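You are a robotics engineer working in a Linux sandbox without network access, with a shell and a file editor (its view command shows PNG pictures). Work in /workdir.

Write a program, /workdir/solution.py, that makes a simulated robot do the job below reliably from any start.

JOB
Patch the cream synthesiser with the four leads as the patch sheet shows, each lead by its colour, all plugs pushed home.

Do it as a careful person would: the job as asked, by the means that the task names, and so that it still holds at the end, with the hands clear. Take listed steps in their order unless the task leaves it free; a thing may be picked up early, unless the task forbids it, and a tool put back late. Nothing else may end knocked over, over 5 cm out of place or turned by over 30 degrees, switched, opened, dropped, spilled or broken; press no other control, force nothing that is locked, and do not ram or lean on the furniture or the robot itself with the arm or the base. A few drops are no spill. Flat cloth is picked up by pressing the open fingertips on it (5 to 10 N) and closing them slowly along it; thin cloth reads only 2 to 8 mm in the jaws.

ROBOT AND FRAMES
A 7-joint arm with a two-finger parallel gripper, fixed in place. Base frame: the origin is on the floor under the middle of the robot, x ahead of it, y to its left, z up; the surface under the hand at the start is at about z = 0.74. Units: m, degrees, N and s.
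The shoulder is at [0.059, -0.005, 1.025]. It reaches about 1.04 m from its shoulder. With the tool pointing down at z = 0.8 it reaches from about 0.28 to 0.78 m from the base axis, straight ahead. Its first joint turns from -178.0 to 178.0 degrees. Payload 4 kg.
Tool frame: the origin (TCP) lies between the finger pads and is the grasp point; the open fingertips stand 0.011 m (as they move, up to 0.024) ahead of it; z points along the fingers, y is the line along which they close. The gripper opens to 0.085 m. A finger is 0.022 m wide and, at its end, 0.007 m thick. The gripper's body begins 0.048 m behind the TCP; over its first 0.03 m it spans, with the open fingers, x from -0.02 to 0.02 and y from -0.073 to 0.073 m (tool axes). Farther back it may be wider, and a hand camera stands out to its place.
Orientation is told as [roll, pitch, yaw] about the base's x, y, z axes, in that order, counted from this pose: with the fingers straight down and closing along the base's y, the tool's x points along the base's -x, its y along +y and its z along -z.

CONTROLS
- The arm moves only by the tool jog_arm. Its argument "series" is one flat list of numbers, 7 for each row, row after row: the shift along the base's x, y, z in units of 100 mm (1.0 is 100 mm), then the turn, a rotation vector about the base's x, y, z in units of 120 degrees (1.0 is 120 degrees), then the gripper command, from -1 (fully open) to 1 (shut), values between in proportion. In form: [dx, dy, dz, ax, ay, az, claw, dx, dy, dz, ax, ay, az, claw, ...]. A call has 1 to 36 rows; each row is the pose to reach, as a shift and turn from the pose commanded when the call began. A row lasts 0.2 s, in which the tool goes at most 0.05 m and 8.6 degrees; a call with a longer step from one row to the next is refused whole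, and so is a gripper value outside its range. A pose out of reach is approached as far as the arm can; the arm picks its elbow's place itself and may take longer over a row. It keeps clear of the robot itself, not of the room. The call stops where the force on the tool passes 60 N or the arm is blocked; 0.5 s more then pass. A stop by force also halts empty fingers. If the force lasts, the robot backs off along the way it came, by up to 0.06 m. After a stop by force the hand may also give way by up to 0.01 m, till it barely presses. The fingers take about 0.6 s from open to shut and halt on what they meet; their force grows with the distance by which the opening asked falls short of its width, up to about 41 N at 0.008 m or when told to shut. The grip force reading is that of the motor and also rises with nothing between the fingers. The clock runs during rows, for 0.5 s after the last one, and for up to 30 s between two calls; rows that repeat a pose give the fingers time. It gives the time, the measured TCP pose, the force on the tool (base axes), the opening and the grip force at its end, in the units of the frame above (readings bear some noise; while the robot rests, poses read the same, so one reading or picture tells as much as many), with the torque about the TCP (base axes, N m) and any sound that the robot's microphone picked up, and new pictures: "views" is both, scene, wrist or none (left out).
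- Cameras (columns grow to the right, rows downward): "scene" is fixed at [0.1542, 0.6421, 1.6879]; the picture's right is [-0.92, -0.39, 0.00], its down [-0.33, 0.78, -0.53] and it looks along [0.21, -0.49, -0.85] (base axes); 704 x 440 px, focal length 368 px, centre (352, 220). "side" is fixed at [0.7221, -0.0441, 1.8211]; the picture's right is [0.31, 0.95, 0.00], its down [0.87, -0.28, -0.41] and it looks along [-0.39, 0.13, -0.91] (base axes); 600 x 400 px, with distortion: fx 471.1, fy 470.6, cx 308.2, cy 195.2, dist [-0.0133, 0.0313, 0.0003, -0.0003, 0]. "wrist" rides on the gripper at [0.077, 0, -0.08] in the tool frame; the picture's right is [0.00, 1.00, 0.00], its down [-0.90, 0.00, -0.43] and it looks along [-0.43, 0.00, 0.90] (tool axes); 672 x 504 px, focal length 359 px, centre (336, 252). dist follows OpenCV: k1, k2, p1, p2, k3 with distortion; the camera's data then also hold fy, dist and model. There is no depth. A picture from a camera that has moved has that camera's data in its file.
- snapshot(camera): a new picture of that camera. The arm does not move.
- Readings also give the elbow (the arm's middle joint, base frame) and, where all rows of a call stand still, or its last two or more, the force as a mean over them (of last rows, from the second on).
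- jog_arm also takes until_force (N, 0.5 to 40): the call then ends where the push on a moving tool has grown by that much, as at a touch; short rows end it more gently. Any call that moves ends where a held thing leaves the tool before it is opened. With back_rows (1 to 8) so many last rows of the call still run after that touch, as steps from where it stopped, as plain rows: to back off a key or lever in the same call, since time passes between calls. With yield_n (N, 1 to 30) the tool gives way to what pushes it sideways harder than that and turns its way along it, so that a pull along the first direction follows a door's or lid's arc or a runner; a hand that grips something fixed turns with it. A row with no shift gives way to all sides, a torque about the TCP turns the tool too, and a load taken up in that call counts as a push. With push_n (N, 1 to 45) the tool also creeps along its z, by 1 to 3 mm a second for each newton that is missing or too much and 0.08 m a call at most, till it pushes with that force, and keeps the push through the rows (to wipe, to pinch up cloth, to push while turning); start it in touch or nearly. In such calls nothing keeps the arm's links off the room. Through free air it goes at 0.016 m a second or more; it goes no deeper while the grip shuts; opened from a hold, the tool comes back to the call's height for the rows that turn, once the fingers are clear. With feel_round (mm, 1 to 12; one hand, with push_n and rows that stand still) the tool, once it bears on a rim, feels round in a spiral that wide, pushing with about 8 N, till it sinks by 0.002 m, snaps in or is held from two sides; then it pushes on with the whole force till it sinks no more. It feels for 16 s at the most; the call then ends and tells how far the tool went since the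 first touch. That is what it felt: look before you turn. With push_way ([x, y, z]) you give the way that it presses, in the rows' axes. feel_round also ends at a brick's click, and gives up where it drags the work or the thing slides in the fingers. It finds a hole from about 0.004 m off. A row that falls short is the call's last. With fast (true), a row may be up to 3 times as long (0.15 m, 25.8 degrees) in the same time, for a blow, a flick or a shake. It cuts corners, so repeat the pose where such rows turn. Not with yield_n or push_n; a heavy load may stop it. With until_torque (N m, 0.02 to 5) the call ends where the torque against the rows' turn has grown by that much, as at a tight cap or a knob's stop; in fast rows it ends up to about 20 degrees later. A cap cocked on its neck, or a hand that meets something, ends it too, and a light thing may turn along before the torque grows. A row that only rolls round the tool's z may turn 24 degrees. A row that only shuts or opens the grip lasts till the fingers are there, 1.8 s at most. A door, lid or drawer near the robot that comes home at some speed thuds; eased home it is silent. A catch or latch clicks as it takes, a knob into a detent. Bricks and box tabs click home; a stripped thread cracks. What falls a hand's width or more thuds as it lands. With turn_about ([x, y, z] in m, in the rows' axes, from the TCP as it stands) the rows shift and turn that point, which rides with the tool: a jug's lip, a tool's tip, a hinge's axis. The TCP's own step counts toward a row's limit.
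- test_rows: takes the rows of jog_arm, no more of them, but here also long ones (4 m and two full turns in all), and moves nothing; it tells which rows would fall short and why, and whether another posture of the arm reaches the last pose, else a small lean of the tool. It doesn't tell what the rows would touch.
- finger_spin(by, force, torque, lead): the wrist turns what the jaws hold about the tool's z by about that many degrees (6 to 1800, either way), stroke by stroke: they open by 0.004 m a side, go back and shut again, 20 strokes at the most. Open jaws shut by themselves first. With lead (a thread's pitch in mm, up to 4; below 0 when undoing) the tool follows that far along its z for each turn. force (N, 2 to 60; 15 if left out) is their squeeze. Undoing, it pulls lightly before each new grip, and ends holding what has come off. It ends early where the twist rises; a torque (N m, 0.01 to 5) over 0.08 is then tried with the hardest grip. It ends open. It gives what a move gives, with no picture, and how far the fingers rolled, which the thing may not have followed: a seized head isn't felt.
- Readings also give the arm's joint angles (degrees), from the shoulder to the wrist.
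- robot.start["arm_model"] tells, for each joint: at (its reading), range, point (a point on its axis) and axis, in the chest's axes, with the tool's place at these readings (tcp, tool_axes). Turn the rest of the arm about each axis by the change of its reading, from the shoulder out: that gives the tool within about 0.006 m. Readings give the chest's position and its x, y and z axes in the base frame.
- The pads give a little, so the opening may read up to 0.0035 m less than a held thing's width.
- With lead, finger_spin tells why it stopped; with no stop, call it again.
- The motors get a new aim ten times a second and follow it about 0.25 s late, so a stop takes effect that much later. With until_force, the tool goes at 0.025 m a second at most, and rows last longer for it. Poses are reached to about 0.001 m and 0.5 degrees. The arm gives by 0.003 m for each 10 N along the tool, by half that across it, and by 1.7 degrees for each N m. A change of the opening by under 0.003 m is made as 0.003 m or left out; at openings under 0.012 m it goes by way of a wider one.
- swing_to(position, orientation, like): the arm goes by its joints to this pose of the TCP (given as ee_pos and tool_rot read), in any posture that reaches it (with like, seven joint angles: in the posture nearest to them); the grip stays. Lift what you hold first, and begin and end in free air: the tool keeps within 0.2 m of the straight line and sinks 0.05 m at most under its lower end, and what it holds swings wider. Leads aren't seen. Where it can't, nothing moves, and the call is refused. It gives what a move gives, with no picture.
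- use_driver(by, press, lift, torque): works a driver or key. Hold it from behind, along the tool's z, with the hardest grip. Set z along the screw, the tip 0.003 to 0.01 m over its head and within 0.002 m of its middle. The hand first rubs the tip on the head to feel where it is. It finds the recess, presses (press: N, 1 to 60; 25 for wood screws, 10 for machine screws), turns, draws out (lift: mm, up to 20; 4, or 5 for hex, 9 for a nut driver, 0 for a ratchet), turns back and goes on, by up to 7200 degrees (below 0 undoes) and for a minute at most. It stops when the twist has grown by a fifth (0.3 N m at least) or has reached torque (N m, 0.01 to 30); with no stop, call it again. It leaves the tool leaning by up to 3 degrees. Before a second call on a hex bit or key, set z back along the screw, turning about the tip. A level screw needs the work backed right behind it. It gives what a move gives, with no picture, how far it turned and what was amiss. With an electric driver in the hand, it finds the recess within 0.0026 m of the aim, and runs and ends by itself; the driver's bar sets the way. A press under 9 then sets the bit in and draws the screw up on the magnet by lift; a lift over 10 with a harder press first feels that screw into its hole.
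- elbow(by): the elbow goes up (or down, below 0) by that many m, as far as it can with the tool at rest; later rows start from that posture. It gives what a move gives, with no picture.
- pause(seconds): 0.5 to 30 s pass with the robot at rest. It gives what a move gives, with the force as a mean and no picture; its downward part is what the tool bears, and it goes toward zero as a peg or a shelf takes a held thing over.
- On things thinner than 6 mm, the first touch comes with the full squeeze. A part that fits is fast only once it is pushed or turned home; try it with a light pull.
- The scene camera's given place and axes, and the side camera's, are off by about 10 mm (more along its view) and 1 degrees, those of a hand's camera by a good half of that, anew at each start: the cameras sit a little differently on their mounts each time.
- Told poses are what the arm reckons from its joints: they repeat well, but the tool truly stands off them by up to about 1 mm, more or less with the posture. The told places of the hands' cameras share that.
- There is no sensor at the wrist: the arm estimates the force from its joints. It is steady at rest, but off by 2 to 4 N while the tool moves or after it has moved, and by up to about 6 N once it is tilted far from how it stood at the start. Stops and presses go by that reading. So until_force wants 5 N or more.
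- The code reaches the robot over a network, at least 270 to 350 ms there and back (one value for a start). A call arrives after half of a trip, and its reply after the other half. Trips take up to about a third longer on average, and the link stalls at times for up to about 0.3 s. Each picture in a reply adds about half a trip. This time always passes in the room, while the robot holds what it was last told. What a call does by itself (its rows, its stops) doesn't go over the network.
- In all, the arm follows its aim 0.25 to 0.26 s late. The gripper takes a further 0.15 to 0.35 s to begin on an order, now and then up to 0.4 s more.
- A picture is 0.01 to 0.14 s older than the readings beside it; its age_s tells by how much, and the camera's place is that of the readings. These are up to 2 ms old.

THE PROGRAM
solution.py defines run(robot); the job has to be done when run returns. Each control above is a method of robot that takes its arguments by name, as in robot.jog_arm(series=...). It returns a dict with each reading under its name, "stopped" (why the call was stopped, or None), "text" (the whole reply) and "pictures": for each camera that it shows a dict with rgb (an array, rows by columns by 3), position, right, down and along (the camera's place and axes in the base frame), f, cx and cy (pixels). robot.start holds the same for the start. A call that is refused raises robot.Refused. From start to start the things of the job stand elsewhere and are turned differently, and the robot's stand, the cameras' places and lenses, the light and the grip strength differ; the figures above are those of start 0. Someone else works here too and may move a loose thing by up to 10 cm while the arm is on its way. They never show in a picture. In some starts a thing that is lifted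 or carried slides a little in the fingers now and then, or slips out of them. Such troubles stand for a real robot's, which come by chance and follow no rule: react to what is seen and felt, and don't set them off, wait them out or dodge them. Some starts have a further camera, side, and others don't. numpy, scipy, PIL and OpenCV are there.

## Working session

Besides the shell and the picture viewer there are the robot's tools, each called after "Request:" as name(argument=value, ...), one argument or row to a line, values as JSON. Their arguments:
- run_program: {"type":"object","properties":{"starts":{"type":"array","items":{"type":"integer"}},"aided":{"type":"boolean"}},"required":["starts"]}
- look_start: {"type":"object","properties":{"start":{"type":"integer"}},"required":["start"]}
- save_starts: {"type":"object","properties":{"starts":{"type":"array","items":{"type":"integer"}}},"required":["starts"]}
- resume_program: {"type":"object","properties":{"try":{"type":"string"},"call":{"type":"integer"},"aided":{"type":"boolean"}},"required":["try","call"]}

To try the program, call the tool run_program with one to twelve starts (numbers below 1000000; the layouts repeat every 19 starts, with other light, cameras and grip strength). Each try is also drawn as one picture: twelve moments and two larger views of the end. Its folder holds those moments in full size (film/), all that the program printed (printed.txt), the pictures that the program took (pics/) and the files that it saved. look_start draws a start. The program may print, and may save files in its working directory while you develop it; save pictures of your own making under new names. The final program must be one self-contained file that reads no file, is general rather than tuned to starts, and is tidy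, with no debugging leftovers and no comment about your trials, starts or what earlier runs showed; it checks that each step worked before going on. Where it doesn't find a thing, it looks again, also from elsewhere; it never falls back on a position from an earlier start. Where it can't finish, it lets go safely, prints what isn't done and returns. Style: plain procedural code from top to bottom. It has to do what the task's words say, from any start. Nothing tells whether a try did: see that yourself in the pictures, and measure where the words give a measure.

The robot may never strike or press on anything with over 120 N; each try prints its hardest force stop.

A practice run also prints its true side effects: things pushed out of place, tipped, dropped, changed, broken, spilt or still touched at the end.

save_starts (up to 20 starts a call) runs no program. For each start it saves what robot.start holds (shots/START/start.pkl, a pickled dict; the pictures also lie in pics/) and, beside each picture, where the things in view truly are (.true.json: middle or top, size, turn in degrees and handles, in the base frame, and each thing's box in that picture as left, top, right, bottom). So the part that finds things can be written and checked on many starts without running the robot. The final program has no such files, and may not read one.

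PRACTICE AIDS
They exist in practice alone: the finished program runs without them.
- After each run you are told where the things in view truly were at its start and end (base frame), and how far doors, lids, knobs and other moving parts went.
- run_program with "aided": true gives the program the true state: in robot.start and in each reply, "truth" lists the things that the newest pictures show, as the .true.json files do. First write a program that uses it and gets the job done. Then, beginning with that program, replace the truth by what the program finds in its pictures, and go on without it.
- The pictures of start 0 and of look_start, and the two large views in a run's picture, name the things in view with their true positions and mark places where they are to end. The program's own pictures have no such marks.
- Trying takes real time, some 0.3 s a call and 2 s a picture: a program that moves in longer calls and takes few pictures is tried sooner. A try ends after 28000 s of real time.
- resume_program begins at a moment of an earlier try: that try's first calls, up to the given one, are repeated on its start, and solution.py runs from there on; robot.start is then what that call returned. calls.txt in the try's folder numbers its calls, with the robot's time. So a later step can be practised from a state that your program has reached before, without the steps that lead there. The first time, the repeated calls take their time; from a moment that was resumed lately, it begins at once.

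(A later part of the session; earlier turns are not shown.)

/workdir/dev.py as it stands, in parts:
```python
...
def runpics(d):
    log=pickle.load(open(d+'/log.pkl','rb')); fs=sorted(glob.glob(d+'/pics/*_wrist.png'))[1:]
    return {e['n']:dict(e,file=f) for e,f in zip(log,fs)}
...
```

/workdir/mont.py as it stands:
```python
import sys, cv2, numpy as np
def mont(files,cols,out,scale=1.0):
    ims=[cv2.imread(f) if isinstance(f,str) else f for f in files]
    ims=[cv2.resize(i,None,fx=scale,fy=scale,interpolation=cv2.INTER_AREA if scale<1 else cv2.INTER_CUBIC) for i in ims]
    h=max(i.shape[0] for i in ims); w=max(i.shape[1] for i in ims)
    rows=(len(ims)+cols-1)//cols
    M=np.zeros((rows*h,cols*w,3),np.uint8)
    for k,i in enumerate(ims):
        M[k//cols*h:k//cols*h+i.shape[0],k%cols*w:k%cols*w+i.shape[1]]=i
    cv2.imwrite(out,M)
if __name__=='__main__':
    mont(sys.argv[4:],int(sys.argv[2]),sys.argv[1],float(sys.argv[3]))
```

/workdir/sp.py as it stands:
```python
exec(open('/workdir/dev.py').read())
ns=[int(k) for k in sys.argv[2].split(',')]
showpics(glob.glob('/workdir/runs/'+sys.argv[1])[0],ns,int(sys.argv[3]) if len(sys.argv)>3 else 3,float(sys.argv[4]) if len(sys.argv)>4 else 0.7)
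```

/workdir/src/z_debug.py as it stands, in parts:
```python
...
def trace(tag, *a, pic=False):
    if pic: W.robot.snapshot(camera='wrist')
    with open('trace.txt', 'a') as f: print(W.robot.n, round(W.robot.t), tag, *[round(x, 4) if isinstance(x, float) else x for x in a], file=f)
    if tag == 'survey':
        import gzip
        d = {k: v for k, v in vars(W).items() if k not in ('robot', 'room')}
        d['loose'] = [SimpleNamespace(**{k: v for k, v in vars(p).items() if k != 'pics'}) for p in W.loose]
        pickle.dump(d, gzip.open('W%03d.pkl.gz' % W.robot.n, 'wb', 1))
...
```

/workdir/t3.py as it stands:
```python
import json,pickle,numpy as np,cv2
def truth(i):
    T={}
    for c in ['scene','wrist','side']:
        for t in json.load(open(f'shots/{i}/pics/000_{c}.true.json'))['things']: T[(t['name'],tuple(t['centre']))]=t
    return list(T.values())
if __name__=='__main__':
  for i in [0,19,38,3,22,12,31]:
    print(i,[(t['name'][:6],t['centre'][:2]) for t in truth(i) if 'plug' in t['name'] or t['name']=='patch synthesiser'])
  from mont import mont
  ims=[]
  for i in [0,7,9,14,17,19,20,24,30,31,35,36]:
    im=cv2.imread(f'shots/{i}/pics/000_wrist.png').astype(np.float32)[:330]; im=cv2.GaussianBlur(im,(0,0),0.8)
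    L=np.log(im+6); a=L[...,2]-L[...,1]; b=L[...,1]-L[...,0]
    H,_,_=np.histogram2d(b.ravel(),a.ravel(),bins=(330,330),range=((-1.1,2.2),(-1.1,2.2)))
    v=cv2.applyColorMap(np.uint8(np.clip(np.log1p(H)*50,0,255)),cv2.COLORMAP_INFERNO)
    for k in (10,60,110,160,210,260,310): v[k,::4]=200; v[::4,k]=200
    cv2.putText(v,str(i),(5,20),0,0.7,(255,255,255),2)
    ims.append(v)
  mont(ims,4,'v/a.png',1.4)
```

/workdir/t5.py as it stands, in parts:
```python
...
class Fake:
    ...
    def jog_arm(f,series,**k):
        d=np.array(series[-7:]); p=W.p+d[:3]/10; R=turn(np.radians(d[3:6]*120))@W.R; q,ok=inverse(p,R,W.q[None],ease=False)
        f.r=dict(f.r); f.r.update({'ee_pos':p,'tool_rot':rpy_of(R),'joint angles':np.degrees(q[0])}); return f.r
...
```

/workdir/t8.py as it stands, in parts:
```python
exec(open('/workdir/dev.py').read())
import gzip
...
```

View /workdir/runs/011_start0/film.png

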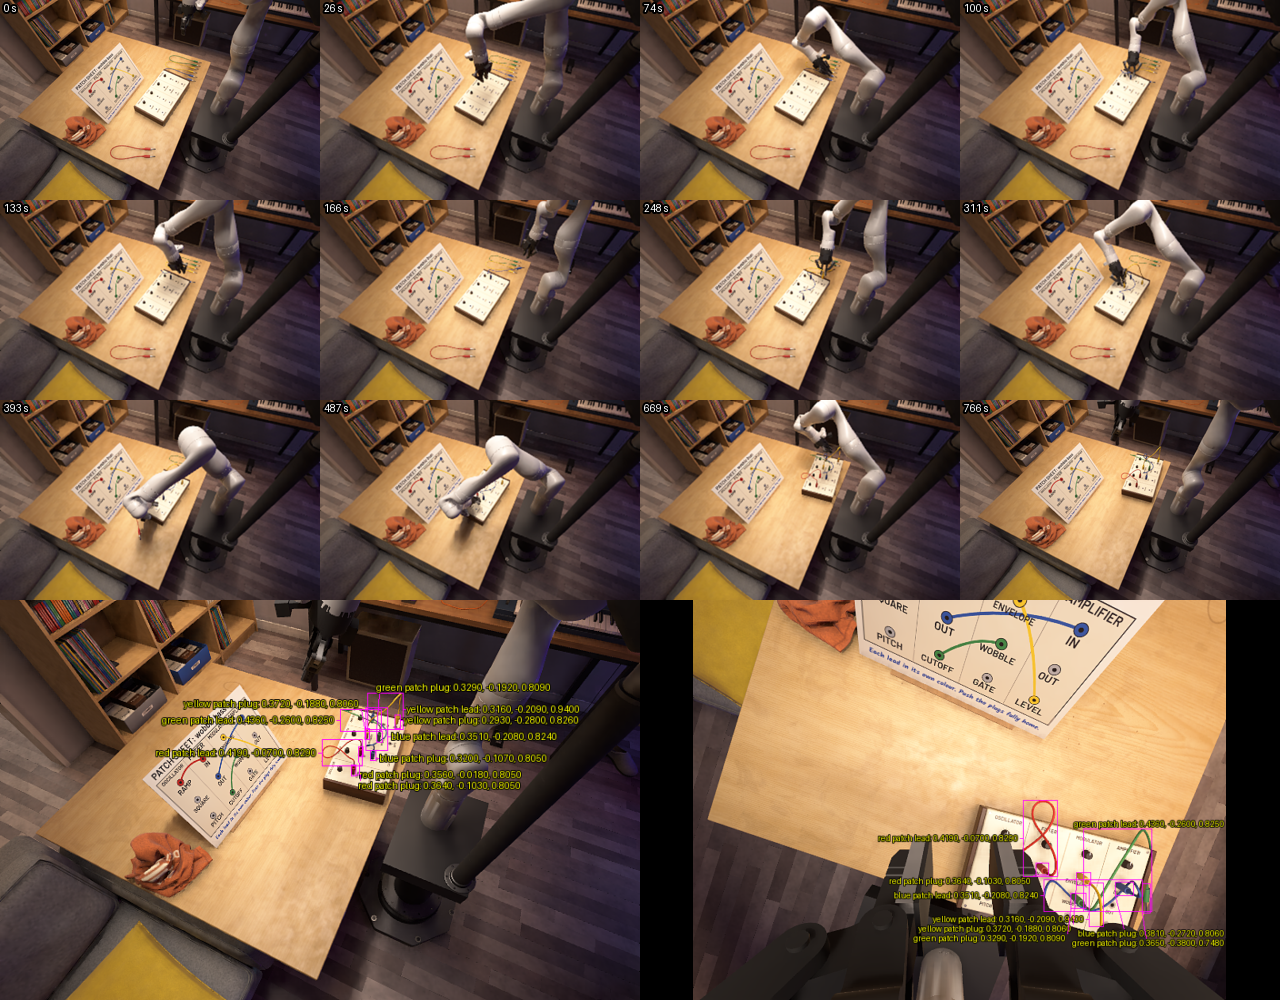

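```bash
cd /workdir && cat > tr.sh <<'E'
sed -e 's/np.float64//g; s/array//g; s/  */ /g; s/\[ /[/g; s/ \]/]/g; s/(\[/[/g; s/\])/]/g' runs/$1/trace.txt | grep -Ev "${2:-zzzz}" | cut -c1-${3:-170}
E
sh tr.sh 011_start0 ' (hold|holes|offset|gripped|lifted|carried|again|entered|TEXT None) '
```

```text
23 54 known [0.4149 0.0641 0.798 -1.6893] [0.0001 0.0021 0.0103 0.0023 -0.0037 0.0006] {'red': [(0, 0), (1, 0)], 'blue': [(1, 1), (3, 0)], 'yellow': [(2, 0), (3, 2)], 'gr
27 62 survey blue [([0.3065, -0.1956, 0.7479], [-1. , -0.04, -0.01], (0.78)), ([0.3048, -0.1557, 0.7477], [-1. , -0.04, -0.01], (0.75))] [0, 0, 0, 0]
27 62 plan 1.9678 (55, False, -10, 0.046) 0.024 (3, 0) [-16. 59. 13. 81. 8. 92. -148.]
38 86 aim [0.0003 -0.0012 0.0296] 2.7079
40 88 aim [-0.0001 0.0008 0.0156] 0.1392
43 98 pushed True [-0.0004 0.0024 -0.0357] [-5.7 -1.3 33.1]
46 102 standing 0.0008 0.6397
51 109 survey blue [([0.3035, -0.1352, 0.7471], [-0.97, -0.24, -0.01], (0.68))] [0, 0, 0, 0]
51 109 plan 5.1804 (-15, False, -10, 0.046) 0.024 None [-43. 22. 11. 137. -44. 33. -74.]
58 125 BLOCKED [0. -0.0012 0.0018] [2.2 -2.5 12.]
63 132 survey blue [([0.3035, -0.1354, 0.7473], [-0.97, -0.24, -0.02], (0.75))] [0, 0, 0, 0]
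63 132 plan 5.2958 (-15, False, -10, 0.046) 0.024 None [-44. 22. 10. 137. -45. 33. -73.]
84 169 survey blue [([0.2741, -0.2907, 0.7497], [-0.73, -0.67, -0.14], (0.74))] [0, 0, 1, 0]
84 169 plan 1.0669 (55, False, -10, 0.046) 0.024 (1, 1) [-13. 46. 10. 108. 36. 62. -137.]
96 195 aim [0.0005 0.0002 0.0304] 1.5225
98 197 aim [0.0001 0. 0.0162] 0.2951
101 207 pushed True [-0.0001 0.0005 -0.0389] [-4.4 -4.5 34.5]
104 210 standing 0.0 0.8988
109 218 survey yellow [([0.3201, -0.2355, 0.7477], [-1. , -0.05, -0.04], (0.79)), ([0.322 , -0.2731, 0.7475], [-1. , 0.03, -0.03], (0.79))] [0, 0, 0, 0]
109 218 plan 1.4357 (55, False, 0, 0.046) 0.024 (3, 2) [-12. 59. 22. 80. 8. 88. -150.]
120 248 aim [0.001 0.0003 0.0298] 1.251
122 250 aim [-0.0002 0.0006 0.0156] 0.1807
125 259 pushed True [-0.001 0.0017 -0.0379] [-2.1 -0.8 33.6]
128 263 standing -0.0008 1.5274
133 270 survey yellow [([0.3278, -0.2361, 0.7506], [-0.54, -0.82, -0.16], (0.83))] [0, 0, 0, 0]
133 270 plan 1.4275 (50, False, -10, 0.046) 0.024 (2, 0) [-3. 41. 10. 111. 34. 57. -132.]
145 298 aim [0.0021 -0.0009 0.0298] 2.2717
147 300 aim [-0.0009 0.0013 0.0157] 1.2583
149 302 aim [0.0003 -0.0004 0.0167] 0.4345
152 311 TEXT stopped in row 20: the force on the tool changed by as much as was asked; the commanded pose now lies on the row's line, as far along as the tool got : snap
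stopped in row 20: the force on the tool changed by as much as was asked;
152 311 pushed True [-0.0005 0.0007 -0.0322] [-2.4 -1.7 -0.4]
155 314 standing -0.0004 1.4906
160 322 survey red [([0.3529, 0.4216, 0.7472], [-0.92, -0.4 , -0.01], (0.9)), ([0.337 , 0.4586, 0.7471], [-0.92, -0.39, -0.01], (0.9))] [0, 0, 0, 0]
160 322 plan 3.405 (0, True, 0, 0.046) 0.024 None [52. 41. -6. 91. 6. 48. -37.]
178 358 survey red [([0.3704, 0.4459, 0.7475], [-0.98, 0.21, -0.], (0.89)), ([0.3958, 0.4112, 0.7474], [-0.92, 0.38, -0.01], (0.89))] [0, 0, 0, 0]
178 358 plan 1.4078 (55, False, 0, 0.046) 0.024 (0, 0) [24. 70. -10. 52. -31. 95. 135.]
190 389 aim [0. -0.0002 0.0305] 0.504
192 391 aim [-0.0008 -0.0002 0.0154] 0.1137
195 401 pushed True [0. -0.0006 -0.0357] [-7.6 0.3 33.7]
198 404 standing -0.0004 1.5284
207 418 survey red [([0.4433, 0.3524, 0.7474], [-0.59, 0.81, -0.01], (0.9))] [0, 0, 0, 0]
207 418 plan 2.4672 (0, False, 0, 0.046) 0.024 None [44. 42. 1. 88. -0. 50. 83.]
225 449 survey red [([0.4142, 0.3784, 0.7471], [-0.61, 0.79, -0.01], (0.92))] [0, 0, 0, 0]
225 449 plan 1.6531 (46, False, 0, 0.046) 0.024 (1, 0) [13. 53. -14. 88. -38. 60. 131.]
237 472 aim [-0.0009 0.0003 0.0309] 0.8568
239 474 aim [0.0001 -0.0002 0.0158] 0.3891
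242 484 TEXT stopped in row 20: the force on the tool changed by as much as was asked; the commanded pose now lies on the row's line, as far along as the tool got : snap
stopped in row 20: the force on the tool changed by as much as was asked;
242 484 pushed True [-0.0004 0.0001 -0.036] [-0.4 -1.5 2.2]
245 487 standing 0.0004 1.4238
250 496 survey green [([0.321 , -0.3502, 0.7472], [-1. , -0.08, -0.01], (0.85)), ([0.3173, -0.3102, 0.7473], [-1. , -0.09, -0.02], (0.83))] [0, 0, 0, 0]
250 496 plan 1.4276 (55, False, 0, 0.046) 0.024 (2, 1) [-21. 62. 15. 72. 17. 91. -148.]
261 522 aim [-0.0007 0.002 0.029] 0.6865
263 524 aim [0.0004 -0.0002 0.0173] 0.966
266 534 pushed False [-0.0004 0.001 -0.037] [-2.5 -0.3 32.9]
269 538 standing 0.0024 1.3252
276 548 survey green [([0.3741, -0.3762, 0.751], [-0.89, -0.43, -0.17], (0.81))] [0, 0, 0, 0]
276 548 plan 1.2325 (55, False, 0, 0.046) 0.024 (1, 2) [-23. 57. 9. 73. 29. 79. -138.]
283 563 BLOCKED [0.0022 -0.0007 0.0265] [0. -0.3 1.6]
288 569 survey green [([0.3739, -0.3762, 0.7501], [-0.89, -0.43, -0.15], (0.83))] [0, 0, 0, 0]
288 569 plan 1.1488 (55, False, 0, 0.046) 0.024 (1, 2) [-23. 58. 9. 73. 29. 81. -138.]
295 581 BLOCKED [0.0009 -0.0012 0.0273] [-0.2 -2.4 1.4]
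300 588 survey green [([0.3741, -0.376 , 0.7504], [-0.89, -0.43, -0.16], (0.83))] [0, 0, 0, 0]
300 588 plan 1.1466 (55, False, 0, 0.046) 0.024 (1, 2) [-23. 58. 9. 73. 29. 80. -138.]
307 599 BLOCKED [0.0016 -0.0021 0.027] [0.6 -1.1 1.7]
312 606 survey green [([0.374 , -0.3761, 0.7503], [-0.89, -0.43, -0.15], (0.82))] [0, 0, 0, 0]
312 606 plan 1.1483 (55, False, 0, 0.046) 0.024 (1, 2) [-23. 58. 9. 73. 29. 80. -138.]
319 617 BLOCKED [0.0017 -0.0014 0.027] [-2.3 -1. 2.6]
324 624 survey green [([0.3742, -0.3761, 0.7501], [-0.89, -0.43, -0.15], (0.82))] [0, 0, 0, 0]
324 624 plan 1.1498 (55, False, 0, 0.046) 0.024 (1, 2) [-23. 58. 9. 72. 29. 81. -138.]
331 637 BLOCKED [0.0005 -0.0015 0.0268] [-1.4 -2.4 1.3]
336 643 survey green [([0.3741, -0.3762, 0.7501], [-0.89, -0.43, -0.15], (0.82))] [0, 0, 0, 0]
336 643 plan 1.1499 (55, False, 0, 0.046) 0.024 (1, 2) [-23. 58. 9. 72. 29. 81. -138.]
343 655 BLOCKED [0.0015 -0.0016 0.0273] [-0.3 -0.8 2.6]
348 662 survey green [([0.3741, -0.376 , 0.7505], [-0.89, -0.43, -0.16], (0.82))] [0, 0, 0, 0]
348 662 plan 1.1452 (55, False, 0, 0.046) 0.024 (1, 2) [-23. 58. 9. 73. 29. 80. -138.]
355 674 BLOCKED [0.0014 -0.0011 0.0263] [-0.3 -2.4 -0.5]
360 680 survey green [([0.374 , -0.3764, 0.7501], [-0.89, -0.42, -0.15], (0.83))] [0, 0, 0, 0]
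360 680 plan 1.1489 (55, False, 0, 0.046) 0.024 (1, 2) [-23. 58. 9. 72. 29. 81. -138.]
367 692 BLOCKED [0.0009 -0.0016 0.0267] [-0.7 -1.5 1.7]
372 699 survey green [([0.374 , -0.376 , 0.7506], [-0.89, -0.43, -0.16], (0.82))] [0, 0, 0, 0]
372 699 plan 1.1462 (55, False, 0, 0.046) 0.024 (1, 2) [-23. 58. 9. 73. 29. 80. -138.]
379 710 BLOCKED [0.0005 -0.0016 0.0263] [-1. -3.5 0.7]
384 717 survey green [([0.3741, -0.3758, 0.7507], [-0.89, -0.43, -0.16], (0.82))] [0, 0, 0, 0]
384 717 plan 1.1448 (55, False, 0, 0.046) 0.024 (1, 2) [-23. 58. 9. 73. 29. 80. -138.]
391 728 BLOCKED [0.0009 -0.0009 0.0266] [-1.6 -0.8 2.8]
396 735 survey green [([0.374 , -0.3764, 0.7503], [-0.89, -0.43, -0.16], (0.83))] [0, 0, 0, 0]
396 735 plan 1.1477 (55, False, 0, 0.046) 0.024 (1, 2) [-23. 58. 9. 73. 29. 80. -138.]
403 746 BLOCKED [0.0002 -0.0009 0.0263] [0.5 -2.6 0.1]
```

```bash
cd /workdir && python3 sp.py 011_start0 104,128,155,245,261,263,269,272,276 3 0.7; sed -n 262,280p runs/011_start0/calls.txt | cut -c1-170
```

```text
262 524.2 s jog_arm
263 524.5 s snapshot
264 526.2 s jog_arm
265 529.4 s jog_arm
266 534.2 s jog_arm
267 536.7 s jog_arm
268 538.3 s jog_arm
269 538.6 s snapshot
270 540.1 s jog_arm
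271 542.5 s swing_to
272 543.6 s swing_to
273 545.7 s swing_to
274 546.0 s snapshot
275 548.3 s swing_to
276 548.7 s snapshot
277 552.4 s jog_arm
278 557.5 s swing_to
279 557.8 s snapshot
280 559.5 s jog_arm
```

View /workdir/v/a.png

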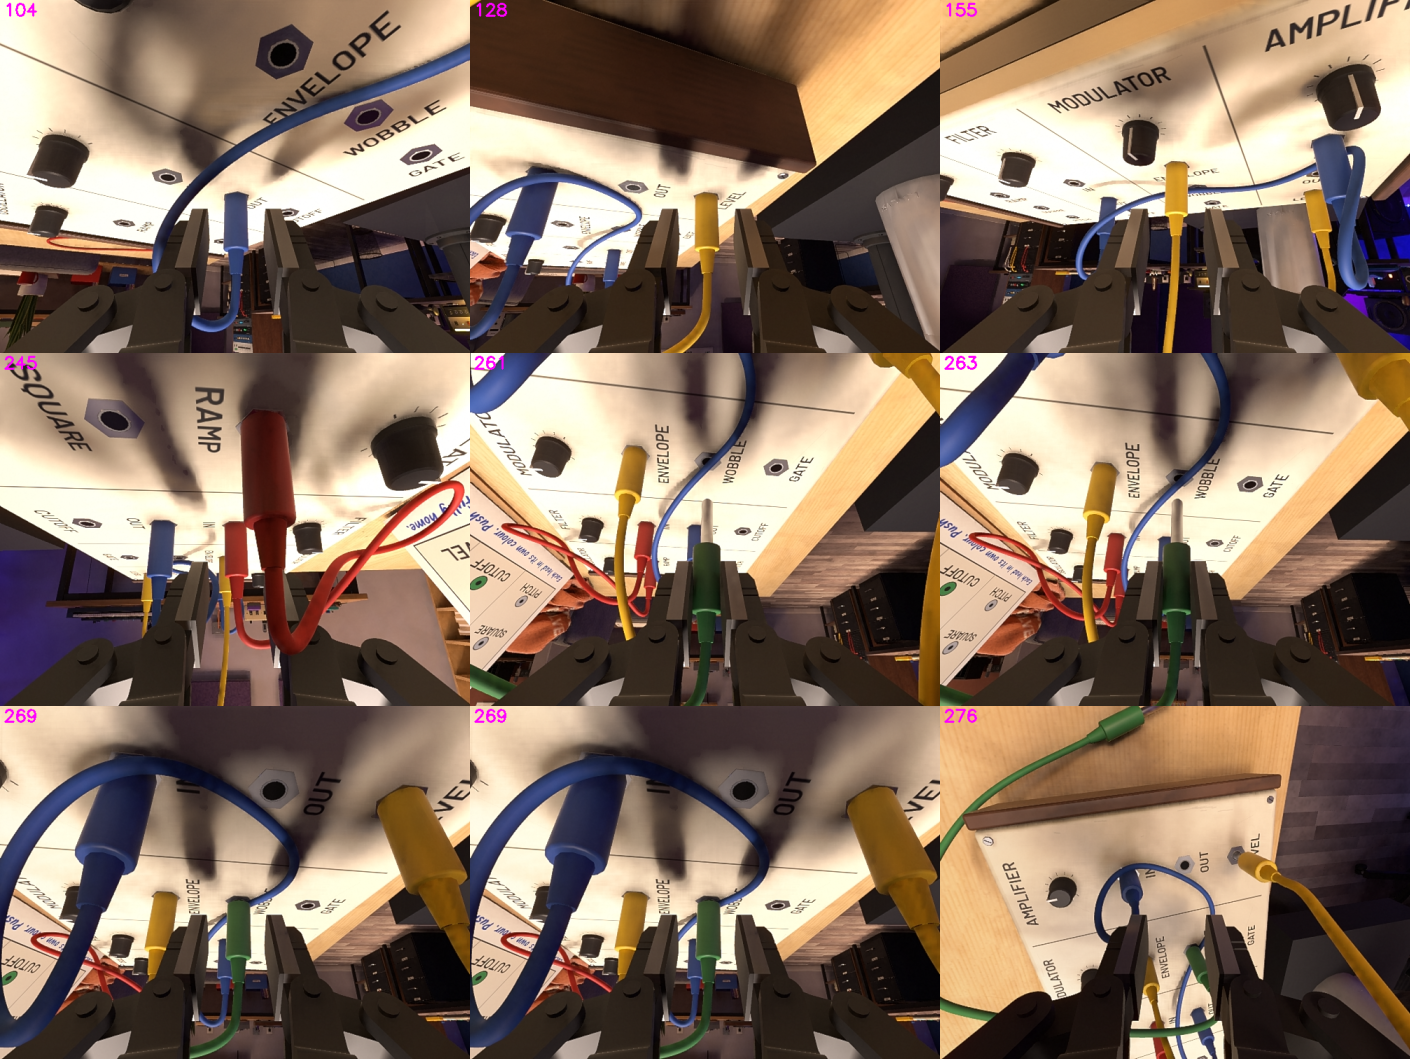

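```bash
cd /workdir && for s in 1 2 5; do echo == $s; sh tr.sh 011_start$s ' (hold|holes|offset|gripped|lifted|carried|again|entered|aim|known|TEXT None|survey) |^stopped|snap' 120; done; cat > fin.py <<'E'
exec(open('/workdir/dev.py').read())
ims=[]
for d in sorted(glob.glob('runs/'+sys.argv[1])):
    fs=sorted(glob.glob(d+'/pics/*_wrist.png'))
    for f in fs[-4:-1]:
        im=cv2.imread(f); cv2.putText(im,d.split('start')[1],(5,22),0,0.8,(255,0,255),2); ims.append(im)
mont(ims,3,'v/a.png',0.7)
E
python3 fin.py '011_start[125]'
```

```text
== 1
27 65 plan 3.3271 (0, True, 0, 0.046) 0.024 None [49. 63. -2. 42. 1. 75. -55.]
45 103 plan 2.5117 (50, False, -10, 0.046) 0.024 (0, 0) [36. 78. -10. 29. -34. 96. 131.]
65 149 MISS
71 157 MISS
78 172 pushed True [0.0022 -0.0032 -0.0344] [-8.2 -4.7 28.3]
81 176 standing -0.0012 1.3986
86 183 plan 4.3077 (-45, False, 0, 0.036) 0.024 None [77. 48. -2. 103. 71. 53. 38.]
109 226 plan 2.498 (46, False, 0, 0.046) 0.024 (1, 0) [24. 67. -12. 38. -13. 112. 145.]
126 268 pushed True [0.0053 -0.0021 -0.0354] [-5. -2.4 28.6]
129 272 standing -0.0008 1.4246
134 281 plan 2.1005 (46, False, 0, 0.046) 0.024 (3, 0) [8. 68. 17. 51. 7. 103. -149.]
151 327 pushed True [-0.0001 0.0015 -0.0356] [-3.1 -4.7 30.3]
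154 331 standing 0.0008 1.0235
159 339 plan 3.1211 (0, False, 0, 0.046) 0.024 None [-3. 32. 3. 109. -4. 38. -128.]
177 375 plan 0.9603 (55, False, 0, 0.046) 0.024 (1, 1) [17. 62. 10. 72. 36. 80. -137.]
205 424 pushed True [0.0008 0.0017 -0.034] [-5.4 -5.7 33.5]
208 429 standing 0.0004 1.1142
213 437 plan 1.7809 (50, False, 0, 0.046) 0.024 (3, 2) [-4. 64. 27. 65. -5. 100. -154.]
229 476 pushed True [0.001 -0.0001 -0.0375] [4.7 -10.8 46.4]
232 480 standing 0.0016 1.4038
237 487 plan 2.9364 (46, False, -10, 0.046) 0.024 (2, 0) [14. 51. 7. 92. 23. 77. -139.]
259 532 pushed True [0.0013 0.0015 -0.0317] [-4.4 -4.1 35.]
262 536 standing 0.0004 0.7577
267 544 plan 3.0449 (0, True, 0, 0.046) 0.024 None [-31. 36. 2. 100. -2. 43. 22.]
285 579 plan 2.0829 (50, False, 0, 0.046) 0.024 (2, 1) [-14. 65. 22. 61. 1. 100. -151.]
304 625 pushed True [-0. 0.0023 -0.0367] [-3.2 -4.9 30.4]
307 629 standing 0.0012 1.4815
312 637 plan 3.3613 (0, True, 0, 0.046) 0.024 None [-10. 28. -3. 119. 1. 32. 48.]
330 670 plan 3.2626 (0, True, 0, 0.046) 0.024 None [-9. 32. 3. 111. -3. 38. 73.]
348 702 plan 2.9075 (46, False, -10, 0.046) 0.024 (1, 2) [14. 58. 7. 73. 26. 84. -130.]
365 744 pushed True [0.0025 0.0035 -0.0344] [-2.4 -4.4 35.8]
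368 748 standing 0.0 1.2326
== 2
27 63 plan 1.4624 (55, False, 0, 0.046) 0.024 (3, 0) [-2. 66. 26. 67. -3. 101. -153.]
45 105 pushed True [0.0001 0.0027 -0.0376] [-3.7 0. 30.1]
48 109 standing 0.0004 1.443
53 117 plan 3.1745 (0, True, 0, 0.046) 0.024 None [-26. 26. -12. 125. 9. 30. 44.]
71 154 plan 2.6289 (46, False, -10, 0.046) 0.024 (1, 1) [5. 57. 7. 76. 22. 85. -135.]
89 200 pushed True [-0.0015 0.0014 -0.0383] [-2.3 -3.6 26.5]
92 204 standing -0.0008 1.1768
97 212 plan 1.6358 (55, False, 0, 0.046) 0.024 (3, 2) [-12. 67. 22. 64. 4. 101. -151.]
113 254 pushed True [-0.0004 0.0028 -0.0381] [-4.6 0.4 27.8]
116 257 standing -0.0008 1.5059
121 264 plan 2.6802 (0, False, 0, 0.046) 0.024 None [-28. 25. 3. 124. -7. 31. -87.]
139 298 plan 1.1816 (55, False, 0, 0.046) 0.024 (2, 0) [20. 51. 24. 111. 35. 55. -146.]
158 340 pushed False [-0.0006 0.0017 -0.0386] [-5.4 -0.9 31.5]
161 344 standing -0.0016 0.6609
167 354 plan 1.1604 (55, False, 0, 0.046) 0.024 (0, 0) [33. 70. -9. 51. -35. 92. 132.]
184 393 pushed True [0.0008 -0.0009 -0.0368] [-4.9 -3.1 27.5]
187 397 standing 0.0008 1.4638
196 412 plan 1.5952 (46, False, 10, 0.046) 0.024 (1, 0) [27. 61. -8. 60. -27. 81. 113.]
213 448 pushed True [0.0014 -0.0004 -0.0341] [-5.3 1.6 36.]
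216 452 standing 0.0256 0.4497
222 463 plan 1.6737 (55, False, 0, 0.046) 0.024 (2, 1) [-15. 69. 18. 56. 11. 103. -148.]
239 505 pushed True [-0.0004 0.0029 -0.0365] [-4.3 -0.3 35.4]
242 509 standing -0.0004 1.3052
251 522 plan 1.5809 (46, False, -10, 0.046) 0.024 (1, 2) [10. 46. 9. 93. 27. 66. -124.]
267 557 pushed True [-0.0017 0.0023 -0.0382] [-0.8 -2.8 33.7]
270 560 standing 0.0004 1.5454
== 5
27 61 plan 2.3897 (46, False, 0, 0.046) 0.024 (3, 0) [11. 63. 37. 70. -24. 102. -161.]
43 100 pushed True [-0.0014 0.0005 -0.0388] [-4.2 0.5 29.4]
46 104 standing 0.0068 1.1764
51 111 plan 2.3961 (46, False, -10, 0.046) 0.024 (1, 1) [12. 54. 6. 84. 18. 84. -142.]
67 150 pushed True [-0.0012 0.001 -0.0355] [-2.3 -3.4 30.7]
70 154 standing 0.0 1.0597
76 163 plan 0.8789 (55, False, -10, 0.046) 0.024 (3, 2) [14. 34. 7. 103. 8. 60. -129.]
stops so far: 1, the hardest at 60 N
98 205 pushed True [-0.0011 0.0006 -0.0401] [-0.2 1.5 1.9]
101 208 standing -0.0008 1.4921
106 215 plan 2.339 (46, False, -25, 0.046) 0.024 (2, 0) [18. 57. 5. 69. 20. 87. -107.]
stops so far: 1, the hardest at 60 N
122 253 pushed True [-0.0017 0.0008 -0.0332] [-3.5 -3.8 39.6]
125 257 standing 0.0008 1.2609
130 265 plan 3.2851 (0, True, 0, 0.046) 0.024 None [64. 54. -3. 61. 3. 64. -47.]
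148 298 plan 1.7889 (50, False, 0, 0.046) 0.024 (0, 0) [41. 77. -13. 33. -26. 103. 128.]
stops so far: 1, the hardest at 60 N
165 340 pushed True [0.0014 -0.0018 -0.036] [-2.9 -4.9 26.7]
168 344 standing 0.0004 1.5184
180 364 plan 2.9194 (0, False, 0, 0.046) 0.024 None [59. 52. 2. 67. 8. 61. 87.]
198 398 plan 1.4201 (50, False, 0, 0.046) 0.024 (1, 0) [31. 66. -12. 60. -42. 69. 117.]
stops so far: 1, the hardest at 60 N
215 433 pushed True [0.0012 -0.0015 -0.0357] [-4.6 -3.6 31.7]
218 436 standing 0.0004 1.4414
224 447 plan 1.259 (55, False, 0, 0.046) 0.024 (2, 1) [2. 59. 18. 83. 17. 84. -148.]
241 485 pushed False [-0.0005 0.0014 -0.0393] [0.4 -0.2 1.9]
244 488 standing 0.0008 1.4896
249 496 plan 2.8359 (46, False, -10, 0.046) 0.024 (1, 2) [17. 47. 7. 100. 19. 73. -144.]
268 540 pushed False [0.0013 -0.0012 -0.0357] [-2.7 -2.4 29.6]
271 545 standing 0.0012 1.0816
```

View /workdir/v/a.png

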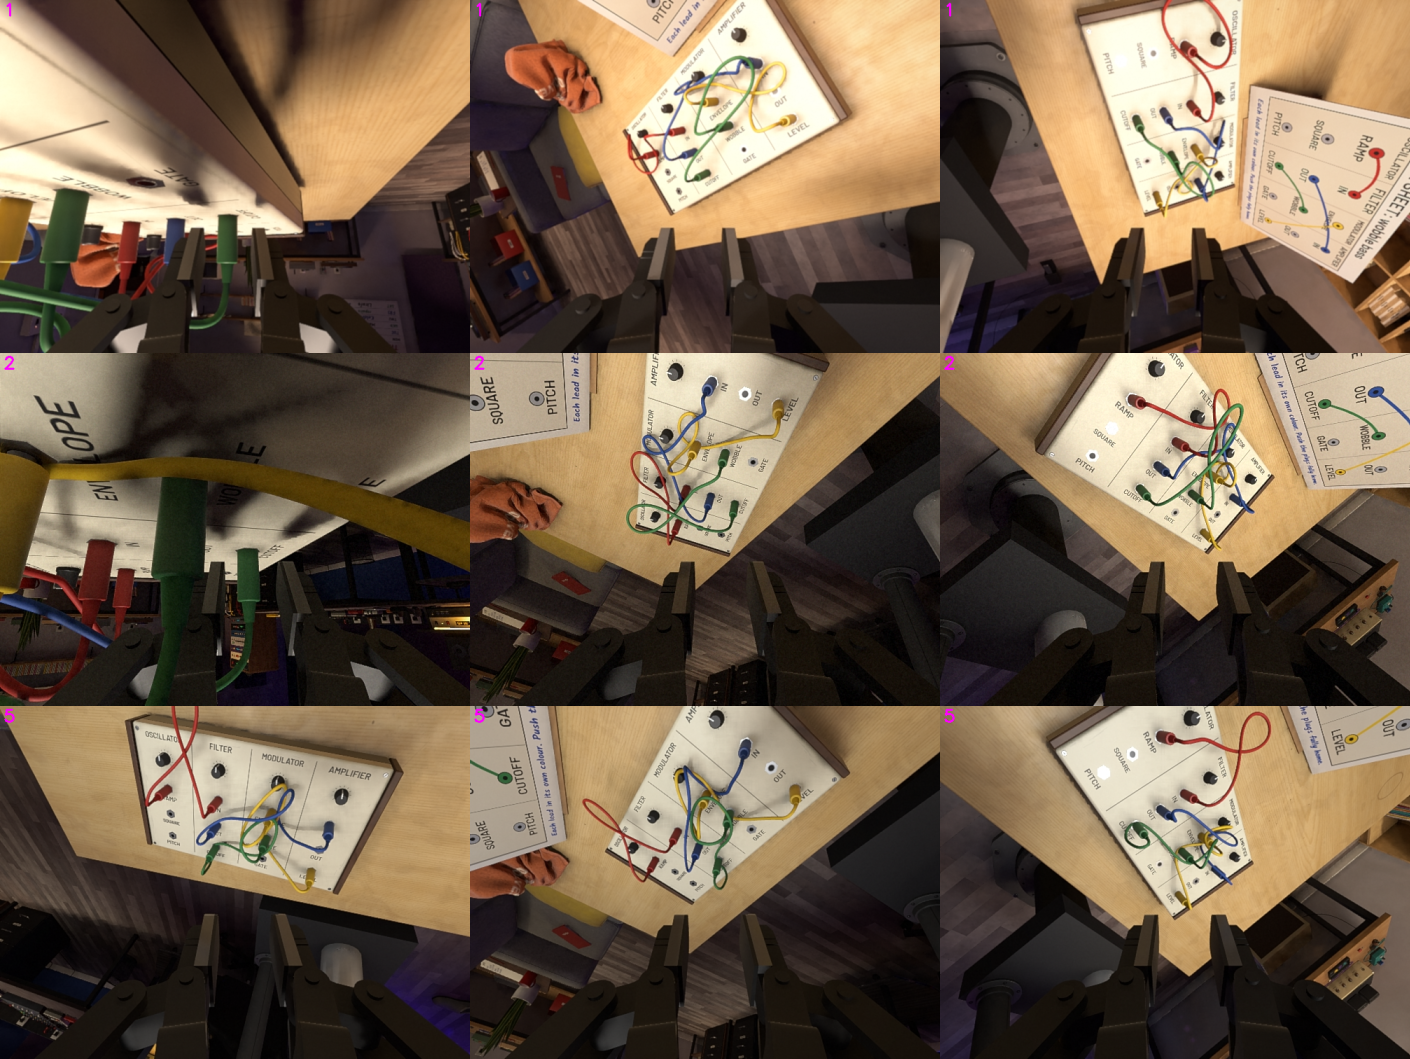

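```bash
cd /workdir && sh tr.sh 011_start5 'zzz' 200 | grep -E "TEXT|stopped" | grep -v "None : snap" | cut -c1-200; sh tr.sh 011_start5 zzz | awk '$1>=88 && $1<=101' | cut -c1-150;  sh tr.sh 011_start1 zzz | awk '$1>=52 && $1<=81' | cut -c1-150
```

```text
98 205 TEXT stopped in row 19: the force on the tool passed its limit at 60 N (the readings are from after the stop); the commanded pose is now the measured one : snap
stopped in row 19: the force on the 
89 189 hold 0.9068 [0.0256 0.0006 0.0627] 55.6107
89 189 holes 7 True
89 189 offset [0. -0.0005 0.] 6
89 189 aim [0.0009 -0.0009 0.0172] 1.2478
91 191 hold 0.8857 [0.0249 0.0009 0.0638] 55.0295
91 191 holes 8 True
91 191 offset [0.0002 -0.0004 0.] 8
91 191 aim [-0.0009 0.0009 0.0151] 0.4988
93 193 hold 0.9013 [0.0249 0.0009 0.0628] 55.2583
93 193 holes 9 True
93 193 offset [0.0001 -0.0003 0.] 8
93 193 aim [0.001 -0.0006 0.0162] 0.2574
95 195 hold 0.9012 [0.0249 0.001 0.0637] 54.4846
95 195 holes 9 True
95 195 offset [0.0002 -0.0004 0.] 7
95 195 aim [-0.0008 0.0006 0.0156] 0.6172
97 200 entered [-0.0004 -0.0001 -0.0121] [0.3 0.6 7.9]
98 205 TEXT stopped in row 19: the force on the tool passed its limit at 60 N (the readings are from after the stop); the commanded pose is now the me
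98 205 pushed True [-0.0011 0.0006 -0.0401] [-0.2 1.5 1.9]
101 208 standing -0.0008 1.4921
53 130 hold 0.8556 [0.0255 0.0002 0.0647] 49.6414
57 138 hold 0.917 [0.0256 -0.0003 0.0628] 47.0952
57 138 holes 9 True
57 138 offset [-0.0006 0.0001 0.] 7
57 138 aim [-0.0002 0.0001 0.0311] 2.5017
59 140 hold 0.8962 [0.0247 -0.0011 0.0655] 45.071
59 140 holes 8 True
59 140 offset [-0.0006 0.0002 0.] 6
59 140 aim [0.0005 -0.0018 0.0148] 1.9237
61 142 hold 0.8878 [0.0241 -0.0009 0.0655] 45.2734
61 142 holes 7 True
61 142 offset [-0.0005 -0.0004 0.] 6
61 142 aim [-0. -0.0005 0.016] 0.1046
63 147 entered [-0.0005 0.0003 -0.0011] [-3.1 2. -1.3]
64 149 entered [0.0001 0.0008 -0.001] [-3.1 1.7 -0.9]
65 149 MISS
67 151 hold 0.888 [0.024 -0.0008 0.0646] 46.1977
67 151 holes 8 True
67 151 offset [-0.0004 0.0001 0.] 6
67 151 aim [-0.0009 0.0002 0.0145] 1.1224
69 155 entered [0.0002 0.0002 -0.0004] [-2.4 2.1 -0.7]
70 157 entered [-0.0003 0.0008 -0.0004] [-2.3 2.2 -0.4]
71 157 MISS
73 159 hold 0.9071 [0.0249 -0.0014 0.0639] 47.189
73 159 holes 7 True
73 159 offset [-0.0005 -0.0001 0.] 6
73 159 aim [-0.0004 0.0013 0.0154] 1.3218
75 161 hold 0.9042 [0.0248 -0.0011 0.0641] 47.305
75 161 holes 8 True
75 161 offset [-0.0002 -0.0003 0.] 6
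75 161 aim [0.0002 0.0002 0.016] 0.0742
77 166 entered [0.0001 -0.0007 -0.0103] [-3.5 1.7 6.3]
78 172 TEXT None : snap
78 172 pushed True [0.0022 -0.0032 -0.0344] [-8.2 -4.7 28.3]
81 176 standing -0.0012 1.3986
```

```bash
cd /workdir && cat > kn.py <<'E'
exec(open('/workdir/dev.py').read())
for d in sorted(glob.glob('runs/'+sys.argv[1])):
    P=runpics(d); last={}
    for n,e in P.items():
        for t in e['truth'] or []:
            if 'knob' in t['name']:
                v=[t[k] for k in t if k not in('name','centre','size','yaw','tilt','foot_top_z','box')]
                if last.get(t['name'],(v,))[0]!=v: print(d,last[t['name']][1],'->',n,t['name'][18:],v)
                last[t['name']]=(v,n)
E
python3 kn.py '011_start[15]'
```

```text
runs/011_start1 256 -> 262 modulator knob [[[0.608, 0.197, 0.808]], 'turns', [0.0, 0.0, -1.0], [0.608, 0.197, 0.798], 135.1, [0.0, 270.0]]
runs/011_start1 362 -> 368 modulator knob [[[0.608, 0.197, 0.808]], 'turns', [0.0, 0.0, -1.0], [0.608, 0.197, 0.798], 135.2, [0.0, 270.0]]
runs/011_start5 40 -> 46 amplifier knob [[[0.479, 0.111, 0.808]], 'turns', [0.0, 0.0, -1.0], [0.479, 0.111, 0.798], 124.4, [0.0, 270.0]]
runs/011_start5 119 -> 125 modulator knob [[[0.488, 0.195, 0.808]], 'turns', [0.0, 0.0, -1.0], [0.488, 0.195, 0.798], 128.3, [0.0, 270.0]]
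runs/011_start5 119 -> 125 filter knob [[[0.496, 0.28, 0.808]], 'turns', [0.0, 0.0, -1.0], [0.496, 0.28, 0.798], 135.0, [0.0, 270.0]]
runs/011_start5 70 -> 128 oscillator knob [[[0.504, 0.364, 0.808]], 'turns', [0.0, 0.0, -1.0], [0.504, 0.364, 0.798], 135.0, [0.0, 270.0]]
```

```bash
cd /workdir && python3 sp.py 011_start5 40,46,119,125,238,244 3 0.7; sh tr.sh 011_start5 zzz | awk '($1>=34 && $1<=46)||($1>=113 && $1<=125)' | grep -E "hold|pushed|entered"| cut -c1-150
```

```text
35 78 hold 0.9301 [0.0302 -0.0004 0.0607] 45.5643
38 88 hold 0.8864 [0.0304 0.0012 0.0596] 46.6397
40 90 hold 0.9046 [0.0301 0.0012 0.0603] 45.8903
42 95 entered [-0.0002 -0.0002 -0.0114] [0. 1.1 6.1]
43 100 pushed True [-0.0014 0.0005 -0.0388] [-4.2 0.5 29.4]
114 235 hold 0.8857 [0.0279 -0.0006 0.0613] 45.6186
117 242 hold 0.9862 [0.0318 0.001 0.0597] 43.9965
119 244 hold 0.9747 [0.0308 0.0011 0.0602] 44.0739
121 248 entered [-0.001 0.0007 -0.0109] [-0.6 -0.3 7.5]
122 253 pushed True [-0.0017 0.0008 -0.0332] [-3.5 -3.8 39.6]
```

View /workdir/v/a.png

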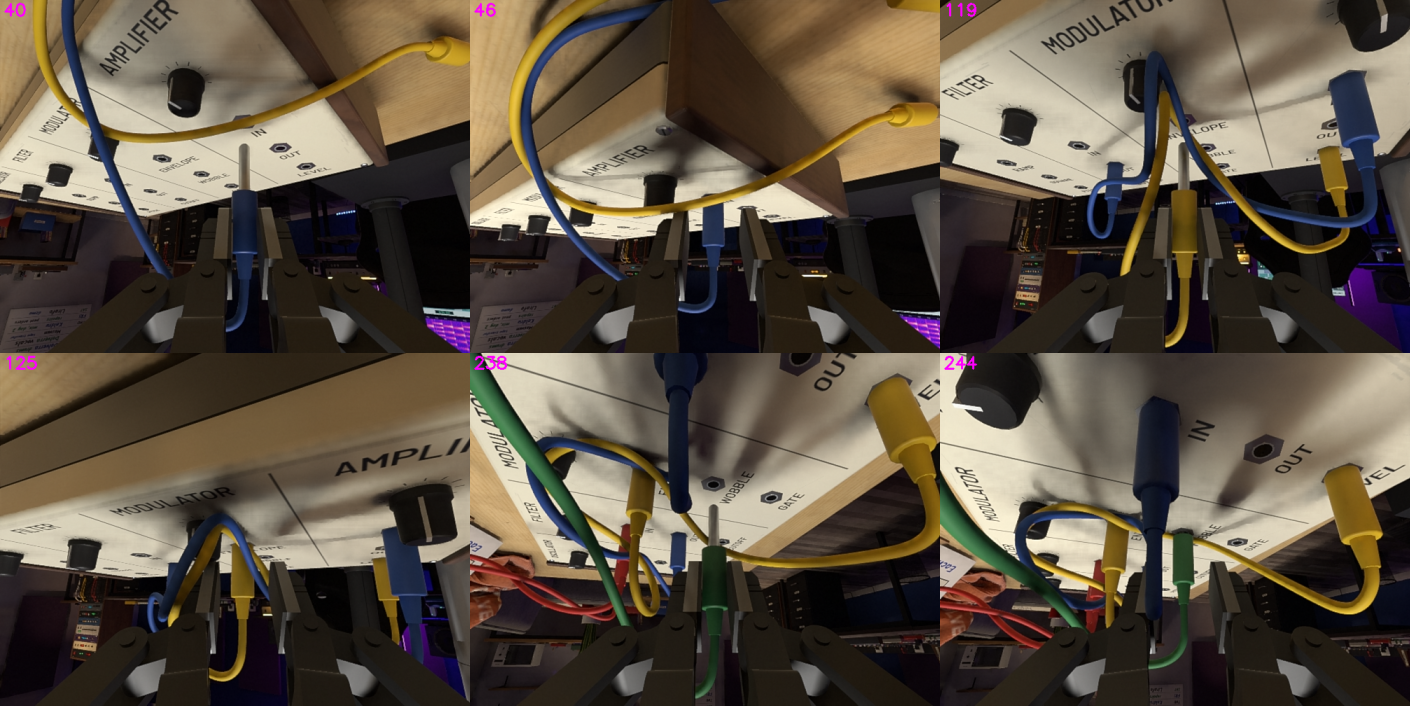

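```bash
cd /workdir && cp solution.py keep_011.py && sed -n '105,126p' runs/011_start0/calls.txt | tr '\n' ';'; cat > solution.py <<'E'
import numpy as np
def run(robot):
    z0=robot.start['ee_pos'][2]
    def go(dz,hold=3):
        r=robot.jog_arm(series=[0,0,dz*10,0,0,0,1]*hold)
        print('%5.1f'%(go.c+dz*1000), '%5.1f'%((r['ee_pos'][2]-z0)*1000), np.round(r['force'],1), 'snap' in r['text'].partition('heard')[2], r['stopped'] or '')
        go.c+=dz*1000; return r
    go.c=0
    for k in range(16): go(-0.002)
    for k in range(22): go(0.002)
E
```

```text
105 212.1 s jog_arm;106 214.7 s swing_to;107 215.1 s snapshot;108 217.9 s swing_to;109 218.3 s snapshot;110 224.3 s jog_arm;111 231.5 s swing_to;112 231.9 s snapshot;113 233.5 s jog_arm;114 235.6 s jog_arm;115 237.2 s jog_arm;116 238.4 s jog_arm;117 238.8 s snapshot;118 243.6 s swing_to;119 247.5 s swing_to;120 247.9 s snapshot;121 249.6 s jog_arm;122 249.9 s snapshot;123 251.5 s jog_arm;124 254.6 s jog_arm;125 259.2 s jog_arm;126 261.2 s jog_arm;
```

Request:
resume_program(
  try="011_start0",
  call=42,
)

```text
start 0: the program ran to its end; ended at 147 s after 38 calls; force stops 0; side effects: ps blue a is still touched; picture: runs/012_start0/film.png
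truly, at the start (base frame, m): red patch lead middle [0.457, 0.488, 0.744]; red patch plug middle [0.344, 0.417, 0.747], turned 119.0 degrees; red patch plug middle [0.328, 0.454, 0.747], turned -72.0 degrees; blue patch lead middle [0.427, -0.171, 0.744]; blue patch plug middle [0.296, -0.196, 0.747], turned 102.0 degrees; blue patch plug middle [0.295, -0.156, 0.747], turned -94.0 degrees; yellow patch lead middle [0.444, -0.247, 0.744]; yellow patch plug middle [0.313, -0.276, 0.747], turned 106.0 degrees; yellow patch plug middle [0.31, -0.236, 0.747], turned -96.0 degrees; green patch lead middle [0.441, -0.321, 0.744]; green patch plug middle [0.311, -0.351, 0.747], turned 103.0 degrees; green patch plug middle [0.308, -0.311, 0.747], turned -101.0 degrees; patch synthesiser amplifier knob middle [0.463, -0.07, 0.807], turned to 135.0 degrees (shut 0.0, open 270.0); patch synthesiser modulator knob middle [0.473, 0.014, 0.807], turned to 135.0 degrees (shut 0.0, open 270.0); patch synthesiser middle [0.415, 0.064, 0.77], turned -97.0 degrees; patch synthesiser filter knob middle [0.483, 0.098, 0.807], turned to 135.0 degrees (shut 0.0, open 270.0)
truly, at the end (base frame, m): red patch lead middle [0.457, 0.488, 0.744]; red patch plug middle [0.344, 0.417, 0.747], turned 119.0 degrees; red patch plug middle [0.328, 0.454, 0.747], turned -72.0 degrees; blue patch lead middle [0.446, -0.106, 0.799]; blue patch plug middle [0.418, -0.066, 0.836], turned 95.0 degrees; blue patch plug middle [0.294, -0.139, 0.747], turned -75.0 degrees; yellow patch lead middle [0.444, -0.247, 0.744]; yellow patch plug middle [0.313, -0.276, 0.747], turned 106.0 degrees; yellow patch plug middle [0.31, -0.236, 0.747], turned -96.0 degrees; green patch lead middle [0.441, -0.321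, 0.744]; green patch plug middle [0.311, -0.351, 0.747], turned 103.0 degrees; green patch plug middle [0.308, -0.311, 0.747], turned -101.0 degrees; patch synthesiser amplifier knob middle [0.463, -0.07, 0.807], turned to 135.0 degrees (shut 0.0, open 270.0); patch synthesiser modulator knob middle [0.473, 0.014, 0.807], turned to 135.0 degrees (shut 0.0, open 270.0); patch synthesiser middle [0.415, 0.064, 0.77], turned -97.0 degrees; patch synthesiser filter knob middle [0.483, 0.098, 0.807], turned to 135.0 degrees (shut 0.0, open 270.0)
truly, parts that move: patch synthesiser amplifier knob turns from 0 (shut) to 270 (open) degrees: 135 at the start, 135 to 135 on the way, 135 at the end; patch synthesiser modulator knob turns from 0 (shut) to 270 (open) degrees: 135 at the start, 135 to 135 on the way, 135 at the end; patch synthesiser filter knob turns from 0 (shut) to 270 (open) degrees: 135 at the start, 135 to 135 on the way, 135 at the end; patch synthesiser oscillator knob turns from 0 (shut) to 270 (open) degrees: 135 at the start, 135 to 135 on the way, 135 at the end
 -2.0  -0.2 [0.  1.5 7.4] False 
 -4.0  -2.2 [-0.4  1.2  6.6] False 
 -6.0  -4.1 [-0.6  1.6  7. ] False 
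 -8.0  -5.2 [-1.4  1.9  8.9] False 
-10.0  -5.3 [-1.7  2.  11.2] False 
-12.0  -7.2 [-1.9  1.6 12.5] False 
-14.0  -8.0 [-3.   0.7 15.6] False 
-16.0  -9.4 [-3.4  0.4 17.1] False 
-18.0 -12.4 [-3.1  0.5 13.5] False 
-20.0 -14.7 [-2.3  0.7 12. ] False 
-22.0 -16.6 [-3.2  1.8 12.7] False 
-24.0 -18.5 [-3.   2.  12.9] True 
-26.0 -19.4 [-3.3  2.3 15.6] False 
-28.0 -19.5 [-3.5  1.8 19.4] False 
-30.0 -19.6 [-3.7  1.7 23.9] False 
-32.0 -19.7 [-4.3  1.6 28.8] False 
-30.0 -19.7 [-4.   1.4 26.5] False 
-28.0 -19.7 [-4.1  3.  22.1] False 
-26.0 -19.6 [-3.6  3.1 17.7] False 
-24.0 -19.6 [-3.   3.2 13.1] False 
-22.0 -19.5 [-2.9  3.4  8.3] False 
-20.0 -19.4 [-2.4  3.4  4. ] False 
-18.0 -19.3 [-2.   3.8 -0.7] False 
-16.0 -19.3 [-1.5  3.9 -5.3] False 
-14.0 -19.1 [-0.9  3.9 -9.8] False 
-12.0 -15.2 [ -1.4   1.  -11.6] False 
-10.0 -11.9 [ -1.8   0.2 -11.7] False 
 -8.0 -10.6 [ -2.2   1.2 -12.1] False 
 -6.0  -5.9 [-2.8  0.7 -2.8] False 
 -4.0  -5.6 [-2.5  1.4 -5.9] False 
 -2.0  -3.0 [-2.   0.2 -6. ] False 
  0.0  -0.5 [-2.   0.5 -2.7] False 
  2.0   1.7 [-1.2 -0.8  0. ] False 
  4.0   4.0 [-1.1 -1.2  0. ] False 
  6.0   6.3 [-0.9 -1.4 -0.5] False 
  8.0   8.1 [-0.9 -1.3 -0.1] False 
 10.0  10.0 [-0.9 -1.2 -0.7] False 
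 12.0  12.0 [-0.6 -1.1 -1.7] False
```

```bash
cd /workdir && cat > solution.py <<'E'
import numpy as np
def run(robot):
    p0=np.array(robot.start['ee_pos'])
    def rep(t,r): print(t,round(r['time_s'],1),((r['ee_pos']-p0)*1000).round(1),np.round(r['force'],1),np.round(r['tool_rot'],1),(r['stopped'] or '')[:70])
    def go(d,hold=2,**k): return robot.jog_arm(series=[d[0]*10,d[1]*10,d[2]*10,0,0,0,1]*hold,**k)
    r=go([0,0,0]); rep('start',r)
    for off in ([0,0],[0.003,0],[0,-0.003],[-0.002,0.003]):
        r=go(p0+[0,0,0.006]-r['ee_pos']); r=go(p0+[*off,0.004]-r['ee_pos'])
        r=go([0,0,-0.008],1,until_force=8); rep('touch',r)
        r=go([0,0,0],3,push_n=9,feel_round=5,push_way=[0,0,-1]); rep('felt',r)
        r=go([0,0,p0[2]+0.006-r['ee_pos'][2]],3)
E
```

```text
(no output)
```

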